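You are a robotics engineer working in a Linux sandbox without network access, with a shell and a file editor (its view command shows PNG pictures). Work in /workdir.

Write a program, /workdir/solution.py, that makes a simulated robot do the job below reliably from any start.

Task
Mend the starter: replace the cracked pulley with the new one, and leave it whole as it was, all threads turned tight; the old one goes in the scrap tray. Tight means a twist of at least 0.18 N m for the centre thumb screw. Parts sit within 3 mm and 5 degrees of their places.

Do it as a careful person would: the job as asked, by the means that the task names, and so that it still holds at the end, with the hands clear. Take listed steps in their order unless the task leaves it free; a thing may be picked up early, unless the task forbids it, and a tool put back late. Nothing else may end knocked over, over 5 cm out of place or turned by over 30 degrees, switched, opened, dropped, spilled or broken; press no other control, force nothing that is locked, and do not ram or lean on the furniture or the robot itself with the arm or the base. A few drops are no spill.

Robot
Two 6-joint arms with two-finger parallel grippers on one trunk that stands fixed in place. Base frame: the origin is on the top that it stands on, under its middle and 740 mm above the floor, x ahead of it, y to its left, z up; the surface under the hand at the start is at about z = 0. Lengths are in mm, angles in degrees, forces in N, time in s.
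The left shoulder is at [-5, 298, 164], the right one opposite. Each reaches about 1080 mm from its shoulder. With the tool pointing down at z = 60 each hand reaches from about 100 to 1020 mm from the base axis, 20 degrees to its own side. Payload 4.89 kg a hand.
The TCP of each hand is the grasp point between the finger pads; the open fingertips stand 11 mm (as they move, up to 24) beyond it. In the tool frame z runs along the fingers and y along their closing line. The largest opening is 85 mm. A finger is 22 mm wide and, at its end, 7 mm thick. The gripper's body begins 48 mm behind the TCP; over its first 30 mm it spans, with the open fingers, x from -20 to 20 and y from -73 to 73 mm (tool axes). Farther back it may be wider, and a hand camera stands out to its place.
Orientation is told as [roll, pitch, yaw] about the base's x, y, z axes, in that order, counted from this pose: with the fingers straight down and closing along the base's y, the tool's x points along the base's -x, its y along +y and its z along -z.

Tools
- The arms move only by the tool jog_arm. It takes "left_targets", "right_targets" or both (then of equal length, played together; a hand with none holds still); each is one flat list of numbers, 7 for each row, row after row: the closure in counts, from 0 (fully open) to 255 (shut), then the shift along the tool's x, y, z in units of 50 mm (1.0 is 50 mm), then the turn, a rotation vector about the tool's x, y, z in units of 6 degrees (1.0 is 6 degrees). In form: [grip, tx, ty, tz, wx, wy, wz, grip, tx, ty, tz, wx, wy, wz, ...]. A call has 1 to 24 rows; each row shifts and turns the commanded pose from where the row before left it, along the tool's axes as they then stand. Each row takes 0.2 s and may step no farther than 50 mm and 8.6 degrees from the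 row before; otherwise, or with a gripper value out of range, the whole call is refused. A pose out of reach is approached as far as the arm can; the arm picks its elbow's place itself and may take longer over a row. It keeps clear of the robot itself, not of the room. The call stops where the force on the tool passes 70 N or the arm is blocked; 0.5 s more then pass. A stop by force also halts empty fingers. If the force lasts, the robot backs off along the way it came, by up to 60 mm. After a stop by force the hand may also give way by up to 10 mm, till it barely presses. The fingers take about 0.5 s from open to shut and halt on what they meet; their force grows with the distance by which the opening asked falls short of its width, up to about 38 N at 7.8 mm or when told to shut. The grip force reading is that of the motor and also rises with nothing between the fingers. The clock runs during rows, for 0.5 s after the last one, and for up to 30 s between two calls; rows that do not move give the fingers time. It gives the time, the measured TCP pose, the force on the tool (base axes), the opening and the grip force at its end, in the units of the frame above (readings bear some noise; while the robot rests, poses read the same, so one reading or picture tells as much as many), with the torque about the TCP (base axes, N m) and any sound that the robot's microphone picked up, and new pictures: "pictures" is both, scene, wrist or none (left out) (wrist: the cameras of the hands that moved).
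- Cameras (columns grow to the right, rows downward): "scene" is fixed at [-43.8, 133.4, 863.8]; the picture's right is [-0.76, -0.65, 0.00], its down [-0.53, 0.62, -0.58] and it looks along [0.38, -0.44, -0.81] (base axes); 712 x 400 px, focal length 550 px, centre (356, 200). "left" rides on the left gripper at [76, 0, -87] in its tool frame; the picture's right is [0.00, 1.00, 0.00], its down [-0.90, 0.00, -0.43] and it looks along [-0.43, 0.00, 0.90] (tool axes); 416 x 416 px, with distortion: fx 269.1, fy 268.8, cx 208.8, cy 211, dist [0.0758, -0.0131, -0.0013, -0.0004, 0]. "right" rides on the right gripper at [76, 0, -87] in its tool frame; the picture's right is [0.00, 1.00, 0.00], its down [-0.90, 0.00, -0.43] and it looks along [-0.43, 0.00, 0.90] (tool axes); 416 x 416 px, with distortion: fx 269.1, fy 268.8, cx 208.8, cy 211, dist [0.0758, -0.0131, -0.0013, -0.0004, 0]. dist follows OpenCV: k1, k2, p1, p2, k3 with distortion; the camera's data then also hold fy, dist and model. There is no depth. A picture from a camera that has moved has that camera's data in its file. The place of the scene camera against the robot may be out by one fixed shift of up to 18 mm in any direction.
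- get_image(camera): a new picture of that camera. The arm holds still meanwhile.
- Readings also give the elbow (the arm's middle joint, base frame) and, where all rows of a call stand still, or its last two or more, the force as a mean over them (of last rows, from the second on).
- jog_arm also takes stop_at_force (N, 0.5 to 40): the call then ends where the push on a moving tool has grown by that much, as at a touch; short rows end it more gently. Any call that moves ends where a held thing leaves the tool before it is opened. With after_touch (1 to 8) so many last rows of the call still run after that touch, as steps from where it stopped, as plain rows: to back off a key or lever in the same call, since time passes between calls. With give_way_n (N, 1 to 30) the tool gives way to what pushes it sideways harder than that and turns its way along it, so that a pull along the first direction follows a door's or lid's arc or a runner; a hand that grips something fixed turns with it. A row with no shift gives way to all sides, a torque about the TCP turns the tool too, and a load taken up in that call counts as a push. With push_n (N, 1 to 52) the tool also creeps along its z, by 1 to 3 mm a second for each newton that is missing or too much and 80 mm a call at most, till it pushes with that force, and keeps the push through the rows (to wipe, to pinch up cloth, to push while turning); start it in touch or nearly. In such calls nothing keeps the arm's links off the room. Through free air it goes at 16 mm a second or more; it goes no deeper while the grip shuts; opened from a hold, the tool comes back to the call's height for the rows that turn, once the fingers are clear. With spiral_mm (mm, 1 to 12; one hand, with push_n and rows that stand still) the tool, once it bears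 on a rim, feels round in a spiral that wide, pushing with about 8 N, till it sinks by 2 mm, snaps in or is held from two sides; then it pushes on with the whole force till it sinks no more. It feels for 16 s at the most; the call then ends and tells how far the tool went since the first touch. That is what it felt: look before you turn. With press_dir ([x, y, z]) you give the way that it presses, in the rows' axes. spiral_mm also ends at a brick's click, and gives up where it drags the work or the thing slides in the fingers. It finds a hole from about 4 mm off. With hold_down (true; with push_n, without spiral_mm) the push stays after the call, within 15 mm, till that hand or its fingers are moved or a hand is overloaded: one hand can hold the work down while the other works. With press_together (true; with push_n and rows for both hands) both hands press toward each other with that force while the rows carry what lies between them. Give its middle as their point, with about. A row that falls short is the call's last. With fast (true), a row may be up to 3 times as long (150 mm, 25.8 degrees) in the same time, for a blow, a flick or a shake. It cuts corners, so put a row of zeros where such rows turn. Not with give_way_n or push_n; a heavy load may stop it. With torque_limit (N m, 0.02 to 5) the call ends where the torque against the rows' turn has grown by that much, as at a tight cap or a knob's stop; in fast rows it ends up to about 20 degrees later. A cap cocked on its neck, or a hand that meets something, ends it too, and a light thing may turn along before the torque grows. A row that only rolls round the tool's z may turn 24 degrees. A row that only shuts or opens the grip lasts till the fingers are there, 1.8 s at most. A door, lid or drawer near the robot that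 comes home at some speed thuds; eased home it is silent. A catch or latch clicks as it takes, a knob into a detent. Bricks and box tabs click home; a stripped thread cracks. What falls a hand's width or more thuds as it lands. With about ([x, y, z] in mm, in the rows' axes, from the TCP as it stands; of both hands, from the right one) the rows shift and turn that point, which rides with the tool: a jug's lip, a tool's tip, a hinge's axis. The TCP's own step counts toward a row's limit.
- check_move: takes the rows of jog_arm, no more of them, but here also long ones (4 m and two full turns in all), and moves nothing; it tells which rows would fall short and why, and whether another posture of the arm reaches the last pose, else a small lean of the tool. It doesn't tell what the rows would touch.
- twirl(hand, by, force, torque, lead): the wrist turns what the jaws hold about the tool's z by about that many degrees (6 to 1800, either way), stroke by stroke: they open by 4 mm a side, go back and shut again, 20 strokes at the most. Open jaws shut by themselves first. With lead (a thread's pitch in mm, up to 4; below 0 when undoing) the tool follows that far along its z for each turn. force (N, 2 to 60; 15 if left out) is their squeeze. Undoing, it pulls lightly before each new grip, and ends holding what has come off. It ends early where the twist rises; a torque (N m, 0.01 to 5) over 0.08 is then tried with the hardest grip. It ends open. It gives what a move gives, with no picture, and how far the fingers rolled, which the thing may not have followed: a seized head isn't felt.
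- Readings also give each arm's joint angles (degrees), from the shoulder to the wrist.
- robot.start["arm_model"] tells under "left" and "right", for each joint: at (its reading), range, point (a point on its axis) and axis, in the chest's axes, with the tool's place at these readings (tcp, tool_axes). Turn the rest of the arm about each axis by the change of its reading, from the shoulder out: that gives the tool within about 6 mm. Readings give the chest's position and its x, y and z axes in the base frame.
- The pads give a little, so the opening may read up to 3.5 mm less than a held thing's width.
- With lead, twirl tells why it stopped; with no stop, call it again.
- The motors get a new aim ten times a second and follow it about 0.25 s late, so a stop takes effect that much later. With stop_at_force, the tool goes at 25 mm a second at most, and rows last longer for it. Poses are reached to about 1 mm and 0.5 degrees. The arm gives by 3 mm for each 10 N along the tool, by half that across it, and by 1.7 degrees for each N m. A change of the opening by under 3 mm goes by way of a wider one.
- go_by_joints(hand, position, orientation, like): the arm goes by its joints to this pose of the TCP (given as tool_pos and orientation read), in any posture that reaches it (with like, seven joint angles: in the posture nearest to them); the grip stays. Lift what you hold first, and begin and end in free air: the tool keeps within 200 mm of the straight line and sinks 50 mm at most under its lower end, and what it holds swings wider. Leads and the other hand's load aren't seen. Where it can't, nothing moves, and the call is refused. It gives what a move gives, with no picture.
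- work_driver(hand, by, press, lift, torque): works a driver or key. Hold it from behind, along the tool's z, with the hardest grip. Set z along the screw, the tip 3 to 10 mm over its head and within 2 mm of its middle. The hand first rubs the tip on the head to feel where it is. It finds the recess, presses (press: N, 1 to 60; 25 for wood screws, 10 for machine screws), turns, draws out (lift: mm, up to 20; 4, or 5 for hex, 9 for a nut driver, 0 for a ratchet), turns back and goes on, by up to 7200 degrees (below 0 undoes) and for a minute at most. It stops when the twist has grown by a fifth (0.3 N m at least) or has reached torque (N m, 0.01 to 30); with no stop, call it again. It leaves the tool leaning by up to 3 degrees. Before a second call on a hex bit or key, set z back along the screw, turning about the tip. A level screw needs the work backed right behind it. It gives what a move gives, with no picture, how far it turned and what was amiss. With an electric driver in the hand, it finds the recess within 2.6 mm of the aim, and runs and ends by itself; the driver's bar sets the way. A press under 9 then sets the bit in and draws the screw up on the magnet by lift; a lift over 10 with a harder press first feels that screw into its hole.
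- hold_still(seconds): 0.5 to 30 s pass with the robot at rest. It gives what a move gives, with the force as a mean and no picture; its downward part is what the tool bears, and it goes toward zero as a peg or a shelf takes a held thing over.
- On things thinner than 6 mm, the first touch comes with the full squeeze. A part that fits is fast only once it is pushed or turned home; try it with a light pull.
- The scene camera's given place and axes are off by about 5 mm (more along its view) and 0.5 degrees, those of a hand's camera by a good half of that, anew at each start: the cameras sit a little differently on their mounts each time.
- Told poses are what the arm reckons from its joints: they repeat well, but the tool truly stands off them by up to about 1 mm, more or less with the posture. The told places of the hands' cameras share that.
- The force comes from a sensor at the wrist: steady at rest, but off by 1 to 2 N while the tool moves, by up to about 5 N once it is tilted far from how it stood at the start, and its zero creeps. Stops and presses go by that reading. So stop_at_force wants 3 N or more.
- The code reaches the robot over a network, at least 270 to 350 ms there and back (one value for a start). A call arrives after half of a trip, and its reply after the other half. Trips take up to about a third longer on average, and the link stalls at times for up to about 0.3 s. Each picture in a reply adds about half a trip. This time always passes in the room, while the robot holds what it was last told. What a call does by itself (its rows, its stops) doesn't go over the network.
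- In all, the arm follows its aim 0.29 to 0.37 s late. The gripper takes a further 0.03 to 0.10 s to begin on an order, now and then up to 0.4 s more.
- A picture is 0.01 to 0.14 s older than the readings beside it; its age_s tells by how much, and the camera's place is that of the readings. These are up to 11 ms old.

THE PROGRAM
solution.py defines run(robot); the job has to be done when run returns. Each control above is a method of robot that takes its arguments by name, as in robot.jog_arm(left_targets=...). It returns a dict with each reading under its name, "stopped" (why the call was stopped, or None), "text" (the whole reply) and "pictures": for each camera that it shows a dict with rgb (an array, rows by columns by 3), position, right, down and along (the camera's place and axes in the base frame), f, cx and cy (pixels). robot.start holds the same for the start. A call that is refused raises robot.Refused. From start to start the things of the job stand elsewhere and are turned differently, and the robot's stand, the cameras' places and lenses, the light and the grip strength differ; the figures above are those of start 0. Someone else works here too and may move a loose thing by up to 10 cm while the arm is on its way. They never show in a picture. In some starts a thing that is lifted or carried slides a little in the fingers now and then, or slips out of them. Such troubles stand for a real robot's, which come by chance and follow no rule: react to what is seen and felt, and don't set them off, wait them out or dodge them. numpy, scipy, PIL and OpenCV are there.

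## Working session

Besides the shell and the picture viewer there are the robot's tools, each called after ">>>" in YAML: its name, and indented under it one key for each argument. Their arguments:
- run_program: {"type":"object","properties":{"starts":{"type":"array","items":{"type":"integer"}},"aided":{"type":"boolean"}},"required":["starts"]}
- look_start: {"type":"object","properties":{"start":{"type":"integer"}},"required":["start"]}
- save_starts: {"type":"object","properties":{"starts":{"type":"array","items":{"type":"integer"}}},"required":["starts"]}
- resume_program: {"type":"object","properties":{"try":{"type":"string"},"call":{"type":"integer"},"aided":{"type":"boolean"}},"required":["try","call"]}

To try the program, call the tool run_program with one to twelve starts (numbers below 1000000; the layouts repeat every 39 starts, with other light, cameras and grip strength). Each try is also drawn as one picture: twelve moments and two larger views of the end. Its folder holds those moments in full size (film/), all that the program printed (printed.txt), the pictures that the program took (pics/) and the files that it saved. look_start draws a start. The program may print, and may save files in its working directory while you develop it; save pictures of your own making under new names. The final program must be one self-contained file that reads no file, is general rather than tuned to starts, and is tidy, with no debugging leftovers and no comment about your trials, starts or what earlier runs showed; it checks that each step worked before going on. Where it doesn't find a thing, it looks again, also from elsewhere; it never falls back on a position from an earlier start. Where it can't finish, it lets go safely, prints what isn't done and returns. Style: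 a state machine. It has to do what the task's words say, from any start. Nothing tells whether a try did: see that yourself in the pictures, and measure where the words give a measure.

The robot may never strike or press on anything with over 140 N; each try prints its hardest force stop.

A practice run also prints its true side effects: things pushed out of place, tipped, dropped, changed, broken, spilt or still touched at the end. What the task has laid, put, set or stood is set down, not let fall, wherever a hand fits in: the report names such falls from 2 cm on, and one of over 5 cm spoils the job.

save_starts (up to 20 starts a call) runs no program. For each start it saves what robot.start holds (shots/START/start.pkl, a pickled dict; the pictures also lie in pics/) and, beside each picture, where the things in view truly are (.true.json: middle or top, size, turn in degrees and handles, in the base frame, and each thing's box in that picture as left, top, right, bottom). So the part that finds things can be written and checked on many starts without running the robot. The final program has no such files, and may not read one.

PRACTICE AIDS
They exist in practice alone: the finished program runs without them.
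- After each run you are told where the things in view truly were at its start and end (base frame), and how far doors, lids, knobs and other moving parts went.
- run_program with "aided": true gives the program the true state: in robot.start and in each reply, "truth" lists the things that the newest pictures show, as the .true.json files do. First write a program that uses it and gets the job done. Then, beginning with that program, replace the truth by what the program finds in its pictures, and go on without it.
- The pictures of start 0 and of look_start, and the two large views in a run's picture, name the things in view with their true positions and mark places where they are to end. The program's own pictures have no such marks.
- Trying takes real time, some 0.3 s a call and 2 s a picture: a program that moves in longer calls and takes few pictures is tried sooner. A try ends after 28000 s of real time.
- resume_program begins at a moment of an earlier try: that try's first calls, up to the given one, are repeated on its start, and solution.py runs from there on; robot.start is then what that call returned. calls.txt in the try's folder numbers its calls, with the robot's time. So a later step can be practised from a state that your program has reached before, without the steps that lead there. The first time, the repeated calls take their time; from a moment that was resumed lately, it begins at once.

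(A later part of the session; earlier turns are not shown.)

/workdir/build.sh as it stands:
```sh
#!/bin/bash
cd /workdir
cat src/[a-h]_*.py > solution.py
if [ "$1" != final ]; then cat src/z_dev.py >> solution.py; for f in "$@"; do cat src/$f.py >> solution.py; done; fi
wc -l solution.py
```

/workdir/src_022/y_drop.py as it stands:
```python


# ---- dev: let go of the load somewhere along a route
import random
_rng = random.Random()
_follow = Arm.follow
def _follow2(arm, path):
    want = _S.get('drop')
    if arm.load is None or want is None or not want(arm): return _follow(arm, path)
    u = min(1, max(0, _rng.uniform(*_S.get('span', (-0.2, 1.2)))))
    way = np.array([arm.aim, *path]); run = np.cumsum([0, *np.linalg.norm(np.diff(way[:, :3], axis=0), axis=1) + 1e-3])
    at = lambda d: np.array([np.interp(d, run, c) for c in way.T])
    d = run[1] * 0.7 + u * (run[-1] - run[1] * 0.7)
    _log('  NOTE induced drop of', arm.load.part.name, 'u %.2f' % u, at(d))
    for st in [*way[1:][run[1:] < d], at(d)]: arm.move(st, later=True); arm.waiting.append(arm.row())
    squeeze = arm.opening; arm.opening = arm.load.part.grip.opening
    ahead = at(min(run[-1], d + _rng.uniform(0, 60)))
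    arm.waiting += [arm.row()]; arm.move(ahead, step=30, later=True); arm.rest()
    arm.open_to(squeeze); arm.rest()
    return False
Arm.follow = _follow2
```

```bash
cd /workdir && cat src/z_dev.py src/y_drop.py s.py u.py ed.py; ls runs | tail -30
```

```text
# ================= development wrapper (not part of the final program) =================
import faulthandler, pickle, time, traceback
np.set_printoptions(suppress=True, linewidth=200, precision=1)
_L = open('log.txt', 'w')
_S = dict(t=0, n=0, truth=None, job=None)
def _log(*a):
    print('%6.1f' % _S['t'], *a, file=_L, flush=True); faulthandler.dump_traceback_later(600, exit=True, file=_L)
class _Robot:
    def __init__(s, r): s.r = r; s.start = r.start; s.Refused = r.Refused
    def check_move(s, **k):
        x = s.r.check_move(**k); _S['checks'] = _S.get('checks', 0) + 1
        if 'short' in x['text']: _log('      chk', x['text'][:130])
        return x
    def jog_arm(s, **k):
        x = s.r.jog_arm(**k); _S['t'] = x['t']; h = 'left' if 'left_targets' in k else 'right'
        o = {a: b for a, b in k.items() if not a.endswith('targets') and a != 'pictures'}
        extra = ' | '.join(t for t in x['text'].split('\n') if not t.startswith(('left_', 'right_', 'chest', 't:', 'left joints', 'right joints')))
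        _log('    jog', h[0], len(k[h + '_targets']) // 7, o or '', x[h + '_tool_pos'], x[h + '_orientation'], 'F', x[h + '_contact_force'], 'Mz', x[h + '_moment'][2], 'w', x[h + '_width'], x[h + '_gripper_force'], extra[:200])
        return x
    def get_image(s, **k):
        x = s.r.get_image(**k); _S['pic'] = x['pictures'][k['camera']]; _S['truth'] = x.get('truth'); return x
_NAMES = {'housing': 'recoil starter housing', 'pawl': 'starter pawl', 'thumb screw': 'centre thumb screw'}
_MID = {'housing': (0, -10, 0), 'pawl': (7, -1.45, 0)}
def _versus(thing):
    T = [t for t in _S['truth'] or [] if t['name'] == _NAMES.get(thing.part.name, thing.part.name)]
    if not T: return ''
    c = carried_by(thing.frame, _MID.get(thing.part.name, (0, 0, 0))); t = min(T, key=lambda t: gap(t['centre'], c))
    if thing.part is HOUSING: c = carried_by(pose(thing.position, t['yaw']), (0, -10, 0))
    return 'ERR %s z%.1f yaw %.1f tilt %s' % (c[:2] - t['centre'][:2], thing.position[2] - t['foot_top_z'][0], wrapped(yaw_of(thing.frame) - t['yaw'], thing.part.period) if thing.part.period else 0, t['tilt'])
def _wrap(cls, name, after):
    f = getattr(cls, name); static = isinstance(cls.__dict__[name], staticmethod)
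    def g(*a, **k):
        r = f(*a, **k); after(r, *([None] if static else []), *a, **k); return r
    g.__name__ = name; setattr(cls, name, staticmethod(g) if static else g)
def _looked(view, arm):
    _S['n'] += 1; job = _S['job']
    pickle.dump(dict(pic=_S['pic'], truth=_S['truth'], bench=arm.bench, mount=arm.mount, hand=view.hand, width=view.width, held=None if arm.load is None else (arm.load.part.name, arm.load.frame),
                     things=[(t.part.name, t.frame) for t in job.things if t.offset is not None and not t.in_doubt]), open('v%03d.pkl' % _S['n'], 'wb'))
    _log('  look', _S['n'], arm.side, arm.at)
_wrap(Arm, 'look', _looked)
_refine = refine
def refine(*a, **k):
    r = _refine(*a, **k); _S['fit'] = r; _S.setdefault('fits', []).append('%.2f/%.2f' % (r.quality, r.cover)); return r
def _fits():
    f = _S.pop('fits', []); return ' '.join(f[-5:])
_wrap(Handling, 'recognise', lambda r, s, arm, view, th: _log('  rec', th.part.name, r, _fits(), th.position, '%.1f' % yaw_of(th.frame), _versus(th)))
_wrap(Handling, 'check_load', lambda r, s, arm, view: _log('  load', arm.load.part.name, _fits() and '%.2f' % r, arm.load.offset[:3, 3], 'yaw %.1f tilt %.1f' % (yaw_of(arm.load.offset), tilt_of(arm.load.offset)), _versus(arm.load)))
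_wrap(Handling, 'take_hold', lambda r, s, arm, th, g: _log('  hold', th.part.name, th.offset[:3, 3], 'yaw %.1f' % yaw_of(th.offset)))
_wrap(Handling, 'calibrate', lambda r, s, arm, th: _log('  cal', np.round(arm.mount, 2).tolist(), _fits(), _versus(th)))
_wrap(Handling, 'lower', lambda r, s, arm, st, seat: _log('  lower', r, 'over %.1f' % (arm.at[2] - st[2]), 'miss', (arm.at - st)))
_wrap(Handling, 'bench_seat', lambda r, s, th, *a: _log('  spot', th.part.name, r.offset[:3, 3]))
_wrap(Repair, 'turn_screw', lambda r, s, a, *b, **k: a == -5 and _S.setdefault('tw', []).append(s.left.twist))
_wrap(Repair, 'pull_screw_tight', lambda r, s, *a: _log('  twists %.2f' % r, _S.pop('tw', []), 'wound %.0f' % s.wound))
_wrap(Handling, 'choose_grip', lambda r, s, arm, th, seat, g: _log('  NOTE' if r[1] else '  grip', th.part.name, 'turn', r[0], 'lean', r[1], r[2]))
_wrap(Repair, 'straddle_screw', lambda r, s: _log('  straddle', r))
for _n in [n for n, f in vars(Repair).items() if callable(f) and f.__code__.co_argcount == 1 and n not in ('run', 'straddle_screw', 'leave_screw', 'fallen_thing', 'working_arm') and not n.startswith('_')]:
    def _mk(f, n):
        def g(s):
            _log('STATE', n); _S['state'] = n; t0 = time.process_time()
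            try: return f(s)
            except Trouble as e:
                _log('TROUBLE', n, e); raise
            finally:
                _log('  end', n, 'cpu %.1f' % (time.process_time() - t0))
                if n in ('survey', 'find_tray'): pickle.dump((s.room.bare, s.room.height), open('room.pkl', 'wb'))
        g.__name__ = n; return g
    setattr(Repair, _n, _mk(getattr(Repair, _n), _n))
_BOX = {'pawl': (7, -1.45, 5), 'thumb screw': (0, 0, 15.5), 'friction plate': (0, 0, 7), 'new pulley': (0, 0, 16), 'cracked pulley': (0, 0, 16)}
_tumbled = tumbled
def tumbled(views, part, near, others):
    fit = _tumbled(views, part, near, others); c = carried_by(fit.frame, _BOX[part.name])
    T = [t for t in _S.get('seen', []) if t['name'] == _NAMES.get(part.name, part.name)]
    t = min(T, key=lambda t: gap(t['centre'], c)) if T else None
    _log('  TUMBLE', part.name.replace(' ', '_'), _S['n'] - len(views) + 1, _S['n'], *np.round(near), 'q%.2f' % fit.quality, c, 'tilt %.0f' % tilt_of(fit.frame), t and 'ERR %s' % (c - t['centre']), t and {k: t[k] for k in ('centre', 'tilt')})
    return fit
def _seen(view, arm):
    _S['hist'] = (_S.get('hist', []) + [_S['truth'] or []])[-3:]; _S['seen'] = sum(_S['hist'], [])
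_wrap(Arm, 'look', _seen)
_wrap(Salvage, 'lies_ready', lambda r, s, th, v: _log('  NOTE ready', r, _fits()))
_wrap(Salvage, 'pick_fallen', lambda r, s, arm, th, f: _log('  NOTE picked w %.1f/%.1f' % (arm.width, arm.grip.width), 'lean %.0f -> %.0f' % (arm.aim[4], r), 'in hand', carried_by(th.offset, arm.grip.point) + [0, 0, fingertip_depth(arm.grip.width)]))
_wrap(Salvage, 'set_down_leaning', lambda r, s, arm, w: _log('  NOTE set down', arm.at))
_init = Repair.__init__
def _init2(s, robot): _init(s, robot); _S['job'] = s
Repair.__init__ = _init2
_run = run
def run(robot):
    try: _run(_Robot(robot))
    except Exception:
        _log(traceback.format_exc()); print(traceback.format_exc()[-600:])
    faulthandler.cancel_dump_traceback_later()


# ---- dev: let go of the load somewhere along a route
import random
_rng = random.Random()
_follow = Arm.follow
_CHANCE = {'thumb screw': .55, 'friction plate': .45, 'pawl': .55, 'new pulley': .5, 'cracked pulley': .4}
def _follow2(arm, path):
    job = _S['job']
    if arm.load is None or arm.load.fallen or _S.get('state') in _S.setdefault('rolled', {}).get(id(arm.load), []): return _follow(arm, path)
    _S['rolled'].setdefault(id(arm.load), []).append(_S.get('state'))
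    if _rng.random() > _CHANCE[arm.load.part.name]: return _follow(arm, path)
    u = min(1, max(0, _rng.uniform(-0.1, 1.0)))
    way = np.array([arm.aim, *path]); run = np.cumsum([0, *np.linalg.norm(np.diff(way[:, :3], axis=0), axis=1) + 1e-3])
    at = lambda d: np.array([np.interp(d, run, c) for c in way.T])
    d = run[1] * 0.7 + u * (run[-1] - run[1] * 0.7)
    _log('  NOTE induced drop of', arm.load.part.name, 'u %.2f' % u, at(d))
    thing, arm.load, start = arm.load, None, arm.at
    for st in [*way[1:][run[1:] < d], at(d)]: arm.move(st, later=True)
    arm.waiting.append(arm.row())
    arm.opening = arm.grip.opening
    end = min(run[-1], d + _rng.uniform(30, 140))
    arm.waiting += [arm.row()]; arm.move(*way[(run > d) & (run < end)], at(end), step=30, later=True); arm.rest()
    arm.load = thing; arm.lose_load(start)
Arm.follow = _follow2
import sys,re,glob
import numpy as np
run=sys.argv[1]
for d in sorted(glob.glob(f'runs/{run}_start*'),key=lambda d:int(d.split('start')[-1])):
    if len(sys.argv)>2 and d.split('start')[-1] not in sys.argv[2:]: continue
    out=[];state='';hold=None;last={};nchk=0;t=0
    for l in open(d+'/log.txt'):
        w=l.split()
        try: t=float(w[0])
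        except Exception: out.append('EXC '+l.strip()[:150]); continue
        k=w[1]
        if k=='STATE': state=w[2]
        elif k=='chk': nchk+=1
        elif k=='TROUBLE': out.append('%.0f T:%s'%(t,' '.join(w[2:])))
        elif k=='hold': hold=np.array(re.search(r'\[(.*?)\]',l)[1].split(),float)
        elif k=='load':
            o=np.array(re.search(r'\[(.*?)\]',l)[1].split(),float); q=float(re.search(r' (\d\.\d\d) ',l)[1])
            if hold is not None and np.abs(o-hold).max()>1.3 or q<0.7: out.append('%.0f slide %s q%.2f %s %s'%(t,w[2],q,np.round(o-hold,1),l[l.find('tilt'):].strip()))
            hold=o
        elif k=='rec':
            name=re.search(r'rec (.*?) (True|False)',l)
            if name[2]=='False': out.append('%.0f %s norec %s'%(t,state,name[1]))
            else:
                p=np.array(re.search(r'\[(.*?)\]',l)[1].split(),float); e=re.search(r'ERR \[(.*?)\] z(\S+) yaw (\S+)',l)
                if e and state[:3]!='cal':
                    er=np.array(e[1].split(),float)
                    if np.abs(er).max()>1.5 or abs(float(e[2]))>1.5 or abs(float(e[3]))>3: out.append('%.0f %s err %s %s'%(t,state,name[1],l[l.find('ERR'):].strip()))
                if name[1] in last and np.linalg.norm(p-last[name[1]])>12 and name[1] in('housing','screw stand','scrap tray'): out.append('%.0f MOVED %s %s'%(t,name[1],p-last[name[1]]))
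                last[name[1]]=p
        elif k=='lower' and w[2]=='False': out.append('%.0f %s lower %s'%(t,state,' '.join(w[3:5])))
        elif k=='twists': out.append('%.0f %s'%(t,' '.join(w[2:])))
        elif k=='jog':
            if 'heard' in l: out.append('%.0f %s'%(t,l[l.find('heard'):].strip()[:60]))
            if 'push_n\': 5' in l: out.append('%.0f %s wiggle'%(t,state))
            if 'out of reach' in l or 'blocked' in l or '70 N' in l: out.append('%.0f %s %s'%(t,state,l.strip()[-110:]))
        elif k=='TUMBLE':
            last['tum']='%.0f   loc %s v%s %s'%(t,w[2],w[4],re.sub(' +',' ',l[l.find(' q'):].strip().replace("'centre': ",'').replace("'tilt': ",'T').replace('.0','')))
        elif k=='end' and w[2]=='find_fallen' and 'tum' in last: out.append(last.pop('tum'))
        elif k=='NOTE': out.append('%.0f %s'%(t,' '.join(w[2:])))
    print('==',d.split('_')[-1],'t=%.0f'%t,'chk',nchk,'last',state)
    prev=None
    for o in out[:int(70)]:
        if o.split(' ',1)[1]!=prev: print('   ',o[:170])
        prev=o.split(' ',1)[1]
"""offline helpers for vNNN.pkl"""
import pickle,time,sys,glob
for f in ('a_head','b_models','c_vision'): exec(open(f'/workdir/src/{f}.py').read())
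np.set_printoptions(suppress=True,linewidth=200,precision=2)
PARTS={p.name:p for p in list(globals().values()) if isinstance(p,Part)}
def V(run,n):
    d=pickle.load(open(f'/workdir/runs/{run}/v{n:03d}.pkl','rb'))
    held=None if d['held'] is None else (PARTS[d['held'][0]],d['held'][1])
    v=View(d['pic'],d['bench'],d['mount'],d['hand'],d['width'],held); v.rgb=d['pic']['rgb']; v.truth=d['truth'] or []; v.things=[(PARTS[a],b) for a,b in d['things']]; v.tag=f'{run} {n}'
    return v
def draw(v,items,k=3,crop=None,gamma=1.0):
    rgb=(255*(v.rgb/255.)**gamma).astype(np.uint8)
    im=cv2.resize(rgb[:,:,::-1],None,fx=k,fy=k,interpolation=cv2.INTER_CUBIC)
    for part,fr in items:
        rows=v.showing(part,fr)
        if not len(rows): continue
        px,ac,st=v.edges_near(rows,fr,2); uv=v.project(carried_by(fr,rows[:,:3])); ok=(st>EDGE_STRENGTH)&(np.linalg.norm(px-uv,axis=1)<0.9)
        for p,o in zip(uv,ok): cv2.circle(im,tuple(np.round(((p+.5)*k-.5)*16).astype(int)),18,(0,255,0) if o else (255,0,255),-1,cv2.LINE_AA,4)
    if crop is not None:
        c,h=crop
        if len(c)==3: c=v.project(np.array(c,float))
        im=cv2.copyMakeBorder(im,600,600,600,600,cv2.BORDER_CONSTANT); x,y=int(np.clip(c[0],0,416)*k)+600,int(np.clip(c[1],0,416)*k)+600; h=int(h*k); im=im[y-h:y+h,x-h:x+h].copy()
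    cv2.putText(im,v.tag,(3,12),0,0.4,(0,255,255),1)
    return im
def sheet(ims,cols,out='/workdir/v/a.png'):
    h=max(i.shape[0] for i in ims); w=max(i.shape[1] for i in ims)
    ims=[cv2.copyMakeBorder(i,0,h-i.shape[0],0,w-i.shape[1],cv2.BORDER_CONSTANT) for i in ims]
    while len(ims)%cols: ims.append(ims[0]*0)
    cv2.imwrite(out,np.vstack([np.hstack(ims[i:i+cols]) for i in range(0,len(ims),cols)]))
def sub(f,a,b,n=1):
    f='/workdir/src/'+f if not f.startswith('/') else f
    s=open(f).read(); assert s.count(a)>=1,(f,a); assert n==0 or s.count(a)==1,('many',f,a); open(f,'w').write(s.replace(a,b))
def cut(f,a,b,new):
    f='/workdir/src/'+f
    s=open(f).read(); i=s.index(a); j=s.index(b,i) if b else len(s); open(f,'w').write(s[:i]+new+s[j:])
019_start7
019_start8
019_start9
020_start3
021_start0
021_start1
021_start10
021_start16
021_start2
021_start20
021_start5
021_start9
022_start1
022_start13
022_start14
022_start15
022_start18
022_start19
022_start21
022_start23
022_start4
022_start7
023_start0
023_start1
023_start16
023_start19
023_start23
023_start3
023_start4
023_start7
```

```bash
cd /workdir && ./build.sh && cat /tmp/rep.py | head -30 && timeout 100 python /tmp/rep.py
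```

```text
1814 solution.py
import pickle,sys,os,time,glob,faulthandler
faulthandler.dump_traceback_later(40,exit=True)
os.makedirs('/tmp/dry',exist_ok=True); os.chdir('/tmp/dry')
exec(open('/workdir/solution.py').read().split('# ================= development')[0])
class R:
    class Refused(Exception): pass
    def check_move(s,**k): return {'text':'ok'}
r=R(); r.start=pickle.load(open('/workdir/shots/3/start.pkl','rb'))
j=Repair(r); a=j.left
j.room.bare,j.room.height=pickle.load(open('/workdir/runs/023_start3/room.pkl','rb'))
d=pickle.load(open(sorted(glob.glob('/workdir/runs/023_start3/v*.pkl'))[-1],'rb'))
P={p.name:p for p in list(globals().values()) if isinstance(p,Part)}
j.things=[Thing(P[n],f) for n,f in d['things']]+[j.new]
a.aim=a.at=np.array([195.9,-332.4,63.3,0,-15,-74.1]); a.frame=frame_of(a.at); a.width=56.8
j.new.offset=nudged(pose((0.2,0.1,-35.6)),[0,0,0,0,-3,0]); j.new.base=a; a.load=j.new; a.grip=NEW_PULLEY.grip
rs=Arm.reaches
def rs2(s,path): print('path of',len(path),flush=True); return rs(s,path)
Arm.reaches=rs2
Handling.travel=lambda s,arm,g: sys.exit('ok')
j.set_down_leaning(a,3)
path of 8
path of 7
ok
```

>>> run_program:
  starts: [55,41,44,48,51,64]
  aided: true

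```text
start 55: the program ran to its end; ended at 544 s after 279 calls; force stops 0; side effects: none; picture: runs/024_start55/film.png
truly, at the start (base frame, mm): recoil starter housing middle [262.0, -284.0, 24.0], turned -83.0 degrees; new pulley middle [197.0, -118.0, 16.0], turned 89.0 degrees; starter pawl middle [253.0, -278.0, 39.0], turned 97.0 degrees; friction plate middle [271.0, -282.0, 47.0], turned -83.0 degrees; centre thumb screw middle [271.0, -282.0, 50.0], turned -83.0 degrees; cracked pulley middle [271.0, -282.0, 28.0], turned -83.0 degrees; screw stand middle [345.0, -80.0, 10.0], turned -90.0 degrees; case thumb nut middle [379.0, 125.0, 8.0], turned -90.0 degrees; case thumb nut middle [317.0, 125.0, 8.0], turned -90.0 degrees; scrap tray middle [260.0, -490.0, 14.0], turned -90.0 degrees; case thumb nut middle [255.0, 125.0, 8.0], turned -90.0 degrees; upper handle shell middle [273.0, -1069.0, 7.0], turned -86.0 degrees; throttle lockout lever middle [117.0, -1036.0, 10.0], turned -84.0 degrees; leaflet middle [530.0, -390.0, 133.0], turned -76.0 degrees; gear case cover middle [362.0, 277.0, 22.0], turned -90.0 degrees
truly, at the end (base frame, mm): recoil starter housing middle [262.0, -282.0, 24.0], turned -83.0 degrees; new pulley middle [272.0, -281.0, 28.0], turned 97.0 degrees; starter pawl middle [254.0, -277.0, 39.0], turned 97.0 degrees; friction plate middle [272.0, -281.0, 47.0], turned -71.0 degrees; centre thumb screw middle [272.0, -281.0, 50.0], turned 174.0 degrees; cracked pulley middle [259.0, -490.0, 20.0], turned -165.0 degrees; scrap top [260.0, -490.0, 4.0], turned -90.0 degrees; scrap tray middle [260.0, -490.0, 14.0], turned -90.0 degrees; leaflet middle [530.0, -390.0, 133.0], turned -76.0 degrees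; gear case cover middle [362.0, 277.0, 22.0], turned -90.0 degrees; case thumb nut middle [379.0, 125.0, 8.0], turned -90.0 degrees; case thumb nut middle [317.0, 125.0, 8.0], turned -90.0 degrees; case thumb nut middle [255.0, 125.0, 8.0], turned -90.0 degrees
The starter is mended, and the old pulley is in the scrap tray.

start 41: the program ran to its end; ended at 612 s after 306 calls; force stops 0; side effects: none; picture: runs/024_start41/film.png
truly, at the start (base frame, mm): recoil starter housing middle [205.0, -420.0, 24.0], turned -90.0 degrees; new pulley middle [167.0, -213.0, 16.0], turned -118.0 degrees; friction plate middle [215.0, -420.0, 47.0], turned -90.0 degrees; centre thumb screw middle [215.0, -420.0, 50.0], turned -90.0 degrees; cracked pulley middle [215.0, -420.0, 28.0], turned -90.0 degrees; scrap top [210.0, -640.0, 4.0], turned -90.0 degrees; case thumb nut middle [329.0, -25.0, 8.0], turned -90.0 degrees; screw stand middle [295.0, -230.0, 10.0], turned -90.0 degrees; gear case cover middle [312.0, 127.0, 22.0], turned -90.0 degrees; leaflet middle [472.0, -412.0, 133.0], turned -87.0 degrees; scrap tray middle [210.0, -640.0, 14.0], turned -90.0 degrees; throttle lockout lever middle [68.0, -1186.0, 10.0], turned -84.0 degrees; upper handle shell middle [223.0, -1218.0, 7.0], turned -86.0 degrees
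truly, at the end (base frame, mm): recoil starter housing middle [205.0, -420.0, 24.0], turned -91.0 degrees; new pulley middle [215.0, -420.0, 28.0], turned -91.0 degrees; starter pawl middle [233.0, -427.0, 39.0], turned -91.0 degrees; friction plate middle [215.0, -420.0, 47.0], turned -47.0 degrees; centre thumb screw middle [215.0, -420.0, 50.0], turned 165.0 degrees; cracked pulley middle [209.0, -640.0, 20.0], turned -90.0 degrees; scrap top [210.0, -640.0, 4.0], turned -90.0 degrees; scrap tray middle [210.0, -640.0, 14.0], turned -90.0 degrees; leaflet middle [527.0, 400.0, 133.0], turned -90.0 degrees; leaflet middle [472.0, -412.0, 133.0], turned -87.0 degrees
The starter is mended, and the old pulley is in the scrap tray.

start 44: the program ran to its end; ended at 649 s after 330 calls; force stops 0; side effects: none; picture: runs/024_start44/film.png
truly, at the start (base frame, mm): recoil starter housing middle [305.0, -270.0, 24.0], turned -90.0 degrees; new pulley middle [208.0, -21.0, 16.0], turned 101.0 degrees; starter pawl middle [333.0, -277.0, 39.0], turned -90.0 degrees; friction plate middle [315.0, -270.0, 47.0], turned -90.0 degrees; centre thumb screw middle [315.0, -270.0, 50.0], turned -90.0 degrees; cracked pulley middle [315.0, -270.0, 28.0], turned -90.0 degrees; scrap top [310.0, -490.0, 4.0], turned -90.0 degrees; leaflet middle [556.0, -388.0, 133.0], turned -96.0 degrees; scrap tray middle [310.0, -490.0, 14.0], turned -90.0 degrees; screw stand middle [395.0, -80.0, 10.0], turned -90.0 degrees; case thumb nut middle [429.0, 125.0, 8.0], turned -90.0 degrees
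truly, at the end (base frame, mm): recoil starter housing middle [305.0, -268.0, 24.0], turned -90.0 degrees; new pulley middle [315.0, -268.0, 28.0], turned 91.0 degrees; starter pawl middle [332.0, -274.0, 39.0], turned -91.0 degrees; friction plate middle [315.0, -268.0, 47.0], turned -97.0 degrees; centre thumb screw middle [315.0, -268.0, 50.0], turned 178.0 degrees; cracked pulley middle [311.0, -490.0, 20.0], turned -91.0 degrees; scrap top [310.0, -490.0, 4.0], turned -90.0 degrees; scrap tray middle [310.0, -490.0, 14.0], turned -90.0 degrees; leaflet middle [556.0, -388.0, 133.0], turned -96.0 degrees; gear case cover middle [412.0, 277.0, 22.0], turned -90.0 degrees; case thumb nut middle [429.0, 125.0, 8.0], turned -90.0 degrees; grease stopper middle [305.0, 235.0, 17.0], turned -90.0 degrees; case thumb nut middle [367.0, 125.0, 8.0], turned -90.0 degrees; pin block middle [305.0, 290.0, 7.0], turned -90.0 degrees; case thumb nut middle [305.0, 125.0, 8.0], turned -90.0 degrees; leaflet middle [627.0, 550.0, 133.0], turned -90.0 degrees
fit_plate: the friction plate slipped out of the fingers
The starter is mended, and the old pulley is in the scrap tray.

start 48: the program ran to its end; ended at 584 s after 309 calls; force stops 0; side effects: none; picture: runs/024_start48/film.png
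truly, at the start (base frame, mm): recoil starter housing middle [205.0, -420.0, 24.0], turned -90.0 degrees; new pulley middle [159.0, -187.0, 16.0], turned -110.0 degrees; starter pawl middle [197.0, -413.0, 39.0], turned 90.0 degrees; friction plate middle [215.0, -420.0, 47.0], turned -90.0 degrees; centre thumb screw middle [215.0, -420.0, 50.0], turned -90.0 degrees; cracked pulley middle [215.0, -420.0, 28.0], turned -90.0 degrees; scrap top [210.0, -640.0, 4.0], turned -90.0 degrees; case thumb nut middle [329.0, -25.0, 8.0], turned -90.0 degrees; gear case cover middle [312.0, 127.0, 22.0], turned -90.0 degrees; screw stand middle [295.0, -230.0, 10.0], turned -90.0 degrees; leaflet middle [465.0, -378.0, 133.0], turned -86.0 degrees; scrap tray middle [210.0, -640.0, 14.0], turned -90.0 degrees; throttle lockout lever middle [67.0, -1186.0, 10.0], turned -84.0 degrees; upper handle shell middle [223.0, -1218.0, 7.0], turned -86.0 degrees
truly, at the end (base frame, mm): recoil starter housing middle [203.0, -420.0, 24.0], turned -90.0 degrees; new pulley middle [213.0, -420.0, 28.0], turned -90.0 degrees; starter pawl middle [194.0, -413.0, 39.0], turned 91.0 degrees; starter pawl middle [230.0, -428.0, 39.0], turned -90.0 degrees; friction plate middle [213.0, -420.0, 47.0], turned -90.0 degrees; centre thumb screw middle [213.0, -420.0, 50.0], turned 161.0 degrees; cracked pulley middle [208.0, -641.0, 20.0], turned -91.0 degrees; scrap top [210.0, -640.0, 4.0], turned -90.0 degrees; scrap tray middle [210.0, -640.0, 14.0], turned -90.0 degrees; leaflet middle [527.0, 400.0, 133.0], turned -90.0 degrees; leaflet middle [465.0, -378.0, 133.0], turned -86.0 degrees
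The starter is mended, and the old pulley is in the scrap tray.

start 51: the program ran to its end; ended at 592 s after 298 calls; force stops 0; side effects: none; picture: runs/024_start51/film.png
truly, at the start (base frame, mm): recoil starter housing middle [205.0, -420.0, 24.0], turned -90.0 degrees; new pulley middle [168.0, -159.0, 16.0], turned 65.0 degrees; friction plate middle [215.0, -420.0, 47.0], turned -90.0 degrees; centre thumb screw middle [215.0, -420.0, 50.0], turned -90.0 degrees; cracked pulley middle [215.0, -420.0, 28.0], turned -90.0 degrees; scrap top [210.0, -640.0, 4.0], turned -90.0 degrees; case thumb nut middle [329.0, -25.0, 8.0], turned -90.0 degrees; case thumb nut middle [267.0, -25.0, 8.0], turned -90.0 degrees; gear case cover middle [312.0, 127.0, 22.0], turned -90.0 degrees; screw stand middle [295.0, -230.0, 10.0], turned -90.0 degrees; scrap tray middle [210.0, -640.0, 14.0], turned -90.0 degrees; upper handle shell middle [223.0, -1218.0, 7.0], turned -86.0 degrees; leaflet middle [451.0, -385.0, 133.0], turned -90.0 degrees
truly, at the end (base frame, mm): recoil starter housing middle [205.0, -421.0, 24.0], turned -90.0 degrees; new pulley middle [215.0, -422.0, 28.0], turned 91.0 degrees; starter pawl middle [233.0, -429.0, 39.0], turned -90.0 degrees; friction plate middle [215.0, -422.0, 47.0], turned -90.0 degrees; centre thumb screw middle [215.0, -421.0, 50.0], turned 153.0 degrees; cracked pulley middle [211.0, -641.0, 20.0], turned -90.0 degrees; scrap top [210.0, -640.0, 4.0], turned -90.0 degrees; scrap tray middle [210.0, -640.0, 14.0], turned -90.0 degrees; leaflet middle [527.0, 400.0, 133.0], turned -90.0 degrees; leaflet middle [451.0, -385.0, 133.0], turned -90.0 degrees
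The starter is mended, and the old pulley is in the scrap tray.

start 64: the program ran to its end; ended at 588 s after 296 calls; force stops 0; side effects: none; picture: runs/024_start64/film.png
truly, at the start (base frame, mm): recoil starter housing middle [305.0, -320.0, 24.0], turned -90.0 degrees; new pulley middle [181.0, -122.0, 16.0], turned 84.0 degrees; friction plate middle [315.0, -320.0, 47.0], turned -90.0 degrees; centre thumb screw middle [315.0, -320.0, 50.0], turned -90.0 degrees; cracked pulley middle [315.0, -320.0, 28.0], turned -90.0 degrees; scrap top [310.0, -540.0, 4.0], turned -90.0 degrees; leaflet middle [571.0, -395.0, 133.0], turned -81.0 degrees; scrap tray middle [310.0, -540.0, 14.0], turned -90.0 degrees; screw stand middle [395.0, -130.0, 10.0], turned -90.0 degrees; case thumb nut middle [367.0, 75.0, 8.0], turned -90.0 degrees; case thumb nut middle [429.0, 75.0, 8.0], turned -90.0 degrees; case thumb nut middle [305.0, 75.0, 8.0], turned -90.0 degrees; grease stopper middle [305.0, 185.0, 17.0], turned -90.0 degrees; gear case cover middle [412.0, 227.0, 22.0], turned -90.0 degrees; dowel pin middle [305.0, 240.0, 16.0], turned -90.0 degrees; pin block middle [305.0, 240.0, 7.0], turned -90.0 degrees
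truly, at the end (base frame, mm): recoil starter housing middle [305.0, -320.0, 24.0], turned -90.0 degrees; new pulley middle [315.0, -321.0, 28.0], turned 91.0 degrees; starter pawl middle [333.0, -327.0, 39.0], turned -89.0 degrees; friction plate middle [315.0, -321.0, 47.0], turned -90.0 degrees; centre thumb screw middle [315.0, -320.0, 50.0], turned 173.0 degrees; cracked pulley middle [310.0, -542.0, 20.0], turned -90.0 degrees; scrap top [310.0, -540.0, 4.0], turned -90.0 degrees; scrap tray middle [310.0, -540.0, 14.0], turned -90.0 degrees; leaflet middle [571.0, -395.0, 133.0], turned -81.0 degrees; gear case cover middle [412.0, 227.0, 22.0], turned -90.0 degrees; leaflet middle [627.0, 500.0, 133.0], turned -90.0 degrees; case thumb nut middle [429.0, 75.0, 8.0], turned -90.0 degrees; case thumb nut middle [367.0, 75.0, 8.0], turned -90.0 degrees; case thumb nut middle [305.0, 75.0, 8.0], turned -90.0 degrees
The starter is mended, and the old pulley is in the scrap tray.
```

```bash
cd /workdir && cp -r src src_024 && python s.py 024; cat runs/024_start44/printed.txt
```

```text
== start41 t=612 chk 7 last scrap_pulley
    281 pawl turn 74 lean -12 [ 268.6 -121.4 50.2 0. -12. -15.8]
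    538 0.23 [0.05, 0.06, 0.07, 0.12, 0.14, 0.19, 0.22, 0.22, 0.18, 0.19] wound 2213
    602 slide cracked q0.68 [0.6 0.3 0.6] tilt 0.2 ERR [0.3 1.7] z1.0 yaw 0.6 tilt 0
== start44 t=649 chk 0 last scrap_pulley
    250 slide new q0.99 [ 0.2 -0.1 -2.4] tilt 0.1 ERR [0.  0.4] z0.9 yaw -0.1 tilt 0
    289 fit_pawls wiggle
    333 T:fit_plate the friction plate slipped out of the fingers
    389 ready True 0.90/0.58 0.96/0.58 0.90/0.58 0.92/0.58
    389   loc friction_plate v38 q0.68 [ 304.1 -141.9 7.8] tilt 0 ERR [0.1 0.1 0.8] {[304, -142, 7], T0}
    389 fit_pawls norec housing
    389 fit_pawls norec new pulley
    389 fit_pawls norec pawl
    437 slide thumb q0.67 [ 0.3 -0.3 -0.7] tilt 0.1 ERR [0.2 1. ] z-1.0 yaw 0.0 tilt 0
    567 0.25 [0.05, 0.07, 0.1, 0.12, 0.15, 0.18, 0.24, 0.27] wound 2205
    621 scrap_pulley err cracked pulley ERR [1.1 1.7] z0.0 yaw -0.6 tilt 0
    639 slide cracked q0.69 [-0.1  0.1  0.2] tilt 0.2 ERR [0.1 1.7] z0.7 yaw 1.2 tilt 0
== start48 t=583 chk 11 last scrap_pulley
    268 pawl turn 74 lean -12 [ 263.4 -110.9 50.2 0. -12. -16. ]
    380 start_screw wiggle
    512 0.27 [0.05, 0.05, 0.08, 0.12, 0.14, 0.16, 0.21, 0.28] wound 2203
== start51 t=592 chk 5 last scrap_pulley
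    269 pawl turn 74 lean -12 [ 299.4 -116.8 50.2 -0. -12. -16.1]
    518 0.24 [0.04, 0.07, 0.08, 0.1, 0.13, 0.18, 0.14, 0.19, 0.25] wound 2207
== start55 t=544 chk 2 last scrap_pulley
    157 stow_screw wiggle
    180 slide friction q0.59 [ 0.4 -0.1 -1.1] tilt 1.3 ERR [0.5 0.2] z-0.7 yaw 0.0 tilt 1
    344 start_screw wiggle
    469 0.25 [0.06, 0.07, 0.1, 0.13, 0.16, 0.18, 0.24, 0.28] wound 2202
    515 cracked pulley turn 15 lean -12 [254.2 8.4 36.8 0. -12. -75.6]
== start64 t=588 chk 0 last scrap_pulley
    183 slide friction q0.63 [ 0.7 -0.1 -0.1] tilt 0.5 ERR [-1.5  0.2] z0.3 yaw 0.0 tilt 1
    276 fit_pawls wiggle
    285 fit_pawls lower over 3.2
    298 fit_pawls wiggle
    510 0.29 [0.04, 0.07, 0.09, 0.11, 0.15, 0.18, 0.21, 0.25, 0.32] wound 2211
    575 slide cracked q0.73 [-1.7  0.   0.4] tilt 0.4 ERR [ 0.3 -0.9] z0.7 yaw 0.1 tilt 0
fit_plate: the friction plate slipped out of the fingers
The starter is mended, and the old pulley is in the scrap tray.
```

```bash
cd /workdir && grep -n "TUMBLE pawl" runs/023_start*/log.txt | sed 's/runs\/023_//; s/log.txt://; s/  */ /g' | cut -c1-200 | head -60
```

```text
start0/618: 980.5 TUMBLE pawl 98 101 333.0 -128.0 11.0 q0.46 [ 334.8 -129.5 5.4] tilt 100 ERR [0.8 0.5 0.4] {'centre': [334.0, -130.0, 5.0], 'tilt': 90}
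start0/619: 980.5 TUMBLE pawl 98 101 317.0 -156.0 59.0 q0.18 [ 324. -144.1 36.2] tilt 117 ERR [-10. -14.1 31.2] {'centre': [334.0, -130.0, 5.0], 'tilt': 90}
start0/620: 980.5 TUMBLE pawl 98 101 301.0 -132.0 59.0 q0.20 [ 314.7 -132. 38.8] tilt 57 ERR [-19.3 -2. 33.8] {'centre': [334.0, -130.0, 5.0], 'tilt': 90}
start0/630:1004.8 TUMBLE pawl 102 105 335.0 -130.0 5.0 q0.44 [ 334.7 -129.4 6.4] tilt 35 ERR [0.7 0.6 1.4] {'centre': [334.0, -130.0, 5.0], 'tilt': 90}
start0/649:1029.2 TUMBLE pawl 106 109 335.0 -129.0 6.0 q0.48 [ 334.9 -129.3 6.1] tilt 33 ERR [0.9 0.7 1.1] {'centre': [334.0, -130.0, 5.0], 'tilt': 90}
start0/669:1062.1 TUMBLE pawl 110 113 335.0 -129.0 6.0 q0.51 [ 334.5 -129.5 6.9] tilt 90 ERR [0.5 0.5 1.9] {'centre': [334.0, -130.0, 5.0], 'tilt': 90}
start0/690:1100.3 TUMBLE pawl 114 117 334.0 -129.0 7.0 q0.51 [ 334.2 -129.6 7.7] tilt 90 ERR [0.2 0.4 2.7] {'centre': [334.0, -130.0, 5.0], 'tilt': 90}
start1/175: 296.8 TUMBLE pawl 24 27 329.0 -247.0 5.0 q0.53 [ 329. -244.3 7. ] tilt 90 ERR [1. 0.7 2. ] {'centre': [328.0, -245.0, 5.0], 'tilt': 90}
start1/176: 296.8 TUMBLE pawl 24 27 321.0 -275.0 65.0 q0.14 [ 324.5 -263.9 49.8] tilt 80 ERR [ -3.5 -18.9 44.8] {'centre': [328.0, -245.0, 5.0], 'tilt': 90}
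start1/177: 296.8 TUMBLE pawl 24 27 305.0 -231.0 65.0 q0.16 [ 313.5 -238.4 50.7] tilt 70 ERR [-14.5 6.6 45.7] {'centre': [328.0, -245.0, 5.0], 'tilt': 90}
start1/187: 323.9 TUMBLE pawl 28 31 329.0 -244.0 7.0 q0.45 [ 330.2 -244.7 6.9] tilt 53 ERR [2.2 0.3 1.9] {'centre': [328.0, -245.0, 5.0], 'tilt': 90}
start1/217: 377.9 TUMBLE pawl 32 35 226.0 -230.0 10.0 q0.44 [ 222.6 -231.4 5.4] tilt 99 ERR [-0.4 -0.4 0.4] {'centre': [223.0, -231.0, 5.0], 'tilt': 0}
start1/275: 434.4 TUMBLE pawl 36 39 216.0 -230.0 11.0 q0.49 [ 220.6 -230.2 5.9] tilt 31 ERR [ 0.6 -0.2 0.9] {'centre': [220.0, -230.0, 5.0], 'tilt': 0}
start1/304: 484.1 TUMBLE pawl 40 43 219.0 -230.0 11.0 q0.48 [ 217.8 -234.6 4.4] tilt 0 ERR [ 1.8 -0.6 -0.6] {'centre': [216.0, -234.0, 5.0], 'tilt': 0}
start1/356: 552.4 TUMBLE pawl 48 51 345.0 -220.0 11.0 q0.48 [ 346.7 -220.2 6.3] tilt 90 ERR [ 0.7 -0.2 0.3] {'centre': [346.0, -220.0, 6.0], 'tilt': 90}
start1/357: 552.4 TUMBLE pawl 48 51 325.0 -200.0 59.0 q0.15 [ 334.6 -204.8 43.4] tilt 62 ERR [-11.4 15.2 37.4] {'centre': [346.0, -220.0, 6.0], 'tilt': 90}
start1/358: 552.4 TUMBLE pawl 48 51 353.0 -192.0 59.0 q0.17 [ 348.5 -201.9 41.4] tilt 62 ERR [ 2.5 18.1 35.4] {'centre': [346.0, -220.0, 6.0], 'tilt': 90}
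start1/359: 552.4 TUMBLE pawl 48 51 317.0 -228.0 65.0 q0.13 [ 328.7 -221.5 49.1] tilt 90 ERR [-17.3 -1.5 43.1] {'centre': [346.0, -220.0, 6.0], 'tilt': 90}
start1/368: 574.3 TUMBLE pawl 52 55 347.0 -220.0 6.0 q0.49 [ 346.6 -220.4 5.6] tilt 90 ERR [ 0.6 -0.4 -0.4] {'centre': [346.0, -220.0, 6.0], 'tilt': 90}
start1/389: 613.8 TUMBLE pawl 56 59 347.0 -220.0 5.0 q0.57 [ 346.4 -220.1 5.7] tilt 100 ERR [ 0.4 -0.1 -0.3] {'centre': [346.0, -220.0, 6.0], 'tilt': 90}
start1/417: 657.8 TUMBLE pawl 60 63 225.0 -230.0 7.0 q0.57 [ 225.9 -231.7 5.7] tilt 81 ERR [ 0.9 0.3 -0.3] {'centre': [225.0, -232.0, 6.0], 'tilt': 90}
start1/445: 706.5 TUMBLE pawl 64 67 220.0 -231.0 12.0 q0.50 [ 221.1 -228.2 5.1] tilt 104 ERR [ 1.1 -0.2 0.1] {'centre': [220.0, -228.0, 5.0], 'tilt': 0}
start1/507: 767.4 TUMBLE pawl 68 71 214.0 -230.0 8.0 q0.55 [ 215.1 -233.7 5.6] tilt 80 ERR [ 1.1 0.3 -0.4] {'centre': [214.0, -234.0, 6.0], 'tilt': 90}
start1/535: 811.9 TUMBLE pawl 72 75 210.0 -230.0 11.0 q0.46 [ 212.2 -230.1 7.1] tilt 53 ERR [ 0.2 -1.1 2.1] {'centre': [212.0, -229.0, 5.0], 'tilt': 0}
start1/564: 861.5 TUMBLE pawl 76 79 215.0 -229.0 12.0 q0.51 [ 217.3 -230.7 5.6] tilt 72 ERR [1.3 0.3 0.6] {'centre': [216.0, -231.0, 5.0], 'tilt': 90}
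start1/635: 922.7 TUMBLE pawl 80 83 211.0 -229.0 10.0 q0.51 [ 202.4 -229.2 5.5] tilt 25 ERR [ 1.4 -0.2 0.5] {'centre': [201.0, -229.0, 5.0], 'tilt': 0}
start1/664: 971.9 TUMBLE pawl 84 87 209.0 -230.0 7.0 q0.49 [ 205.8 -231.3 4.7] tilt 11 ERR [ 1.8 -0.3 -0.3] {'centre': [204.0, -231.0, 5.0], 'tilt': 0}
start1/681: 998.8 TUMBLE pawl 88 91 206.0 -231.0 5.0 q0.43 [ 203.9 -232.2 5.5] tilt 19 ERR [-0.1 -1.2 0.5] {'centre': [204.0, -231.0, 5.0], 'tilt': 0}
start1/696:1016.1 TUMBLE pawl 92 95 204.0 -232.0 6.0 q0.48 [ 205.5 -232.1 5.7] tilt 33 ERR [ 1.5 -1.1 0.7] {'centre': [204.0, -231.0, 5.0], 'tilt': 0}
start1/713:1042.9 TUMBLE pawl 96 99 205.0 -232.0 6.0 q0.44 [ 206. -231.5 4.9] tilt 16 ERR [ 2. -0.5 -0.1] {'centre': [204.0, -231.0, 5.0], 'tilt': 0}
start1/728:1060.5 TUMBLE pawl 100 103 206.0 -231.0 5.0 q0.47 [ 204.7 -231.8 5.5] tilt 24 ERR [ 0.7 -0.8 0.5] {'centre': [204.0, -231.0, 5.0], 'tilt': 0}
start16/247: 399.7 TUMBLE pawl 37 40 266.0 -54.0 11.0 q0.48 [264.7 -51.8 5.4] tilt 10 ERR [0.7 1.2 0.4] {'centre': [264.0, -53.0, 5.0], 'tilt': 0}
start16/248: 399.7 TUMBLE pawl 37 40 242.0 -70.0 65.0 q0.14 [246.8 -63.3 56.2] tilt 90 ERR [-17.2 -10.3 51.2] {'centre': [264.0, -53.0, 5.0], 'tilt': 0}
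start16/249: 399.7 TUMBLE pawl 37 40 286.0 -74.0 65.0 q0.16 [276.2 -64.9 40.4] tilt 117 ERR [ 12.2 -11.9 35.4] {'centre': [264.0, -53.0, 5.0], 'tilt': 0}
start16/250: 399.7 TUMBLE pawl 37 40 266.0 -94.0 59.0 q0.17 [266.9 -76.7 39.7] tilt 60 ERR [ 2.9 -23.7 34.7] {'centre': [264.0, -53.0, 5.0], 'tilt': 0}
start16/260: 426.0 TUMBLE pawl 41 44 265.0 -52.0 5.0 q0.44 [264.2 -51.5 5.3] tilt 13 ERR [0.2 1.5 0.3] {'centre': [264.0, -53.0, 5.0], 'tilt': 0}
start16/281: 462.6 TUMBLE pawl 45 48 264.0 -51.0 5.0 q0.44 [263.9 -52. 5.6] tilt 9 ERR [-0.1 1. 0.6] {'centre': [264.0, -53.0, 5.0], 'tilt': 0}
start16/309: 505.6 TUMBLE pawl 49 52 360.0 15.0 7.0 q0.49 [360.4 14.4 4.9] tilt 0 ERR [ 0.4 0.4 -0.1] {'centre': [360.0, 14.0, 5.0], 'tilt': 0}
start16/360: 574.8 TUMBLE pawl 57 60 267.0 -157.0 11.0 q0.43 [ 268.3 -156.4 9.4] tilt 33 ERR [-0.7 0.6 4.4] {'centre': [269.0, -157.0, 5.0], 'tilt': 0}
start16/361: 574.8 TUMBLE pawl 57 60 283.0 -133.0 65.0 q0.14 [ 284.5 -135.1 56.1] tilt 70 ERR [15.5 21.9 51.1] {'centre': [269.0, -157.0, 5.0], 'tilt': 0}
start16/362: 574.8 TUMBLE pawl 57 60 255.0 -125.0 65.0 q0.14 [ 261.4 -134.8 46.9] tilt 60 ERR [-7.6 22.2 41.9] {'centre': [269.0, -157.0, 5.0], 'tilt': 0}
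start16/363: 574.8 TUMBLE pawl 57 60 239.0 -153.0 65.0 q0.13 [ 250.2 -151.9 54.6] tilt 77 ERR [-18.8 5.1 49.6] {'centre': [269.0, -157.0, 5.0], 'tilt': 0}
start16/373: 599.3 TUMBLE pawl 61 64 268.0 -156.0 9.0 q0.44 [ 269.7 -157.2 6.4] tilt 14 ERR [ 0.7 -0.2 1.4] {'centre': [269.0, -157.0, 5.0], 'tilt': 0}
start16/394: 632.2 TUMBLE pawl 65 68 270.0 -157.0 6.0 q0.45 [ 271.8 -144.8 5.3] tilt 14 ERR [-0.2 0.2 0.3] {'centre': [272.0, -145.0, 5.0], 'tilt': 0}
start16/414: 665.2 TUMBLE pawl 69 72 272.0 -145.0 5.0 q0.47 [ 264.5 -132.7 5.3] tilt 12 ERR [1.5 0.3 0.3] {'centre': [263.0, -133.0, 5.0], 'tilt': 0}
start16/442: 705.7 TUMBLE pawl 73 76 285.0 -135.0 7.0 q0.51 [ 284.8 -135.7 6.3] tilt 31 ERR [0.8 0.3 1.3] {'centre': [284.0, -136.0, 5.0], 'tilt': 0}
start16/470: 745.3 TUMBLE pawl 77 80 285.0 -130.0 11.0 q0.51 [ 282. -132.5 6. ] tilt 26 ERR [1. 0.5 1. ] {'centre': [281.0, -133.0, 5.0], 'tilt': 0}
start16/498: 785.1 TUMBLE pawl 81 84 285.0 -130.0 8.0 q0.49 [ 282.6 -132.1 6.1] tilt 31 ERR [ 0.6 -0.1 1.1] {'centre': [282.0, -132.0, 5.0], 'tilt': 0}
start16/526: 824.6 TUMBLE pawl 85 88 284.0 -130.0 10.0 q0.52 [ 281.9 -133.6 6. ] tilt 28 ERR [ 0.9 -0.6 1. ] {'centre': [281.0, -133.0, 5.0], 'tilt': 0}
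start16/554: 865.0 TUMBLE pawl 89 92 286.0 -130.0 8.0 q0.49 [ 284.1 -131.4 6.1] tilt 32 ERR [ 1.1 -0.4 1.1] {'centre': [283.0, -131.0, 5.0], 'tilt': 0}
start16/582: 904.5 TUMBLE pawl 93 96 286.0 -130.0 11.0 q0.50 [ 286.4 -131.6 5.9] tilt 28 ERR [1.4 0.4 0.9] {'centre': [285.0, -132.0, 5.0], 'tilt': 0}
start16/597: 921.6 TUMBLE pawl 97 100 286.0 -132.0 6.0 q0.51 [ 286.2 -131.8 6.1] tilt 28 ERR [1.2 0.2 1.1] {'centre': [285.0, -132.0, 5.0], 'tilt': 0}
start16/612: 940.7 TUMBLE pawl 101 104 286.0 -132.0 6.0 q0.47 [ 284.9 -131.6 7.4] tilt 53 ERR [-0.1 0.4 2.4] {'centre': [285.0, -132.0, 5.0], 'tilt': 0}
start19/229: 374.9 TUMBLE pawl 34 37 280.0 -252.0 5.0 q0.54 [ 282. -256.1 5.8] tilt 90 ERR [-0. -0.1 0.8] {'centre': [282.0, -256.0, 5.0], 'tilt': 90}
start19/230: 374.9 TUMBLE pawl 34 37 272.0 -280.0 65.0 q0.16 [ 272.6 -273.8 54.8] tilt 72 ERR [ -9.4 -17.8 49.8] {'centre': [282.0, -256.0, 5.0], 'tilt': 90}
start19/231: 374.9 TUMBLE pawl 34 37 300.0 -272.0 65.0 q0.18 [ 291.1 -262. 39.3] tilt 101 ERR [ 9.1 -6. 34.3] {'centre': [282.0, -256.0, 5.0], 'tilt': 90}
start19/232: 374.9 TUMBLE pawl 34 37 256.0 -236.0 65.0 q0.16 [ 268.6 -246.3 46.7] tilt 103 ERR [-13.4 9.7 41.7] {'centre': [282.0, -256.0, 5.0], 'tilt': 90}
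start19/242: 401.3 TUMBLE pawl 38 41 282.0 -256.0 6.0 q0.48 [ 282.8 -255.9 5.7] tilt 111 ERR [0.8 0.1 0.7] {'centre': [282.0, -256.0, 5.0], 'tilt': 90}
start19/271: 454.5 TUMBLE pawl 42 45 316.0 -141.0 14.0 q0.44 [ 314.3 -144.2 5.4] tilt 24 ERR [ 0.3 -1.2 0.4] {'centre': [314.0, -143.0, 5.0], 'tilt': 0}
start19/290: 482.0 TUMBLE pawl 46 49 314.0 -144.0 5.0 q0.48 [ 314.5 -143.2 6.1] tilt 32 ERR [ 0.5 -0.2 1.1] {'centre': [314.0, -143.0, 5.0], 'tilt': 0}
```

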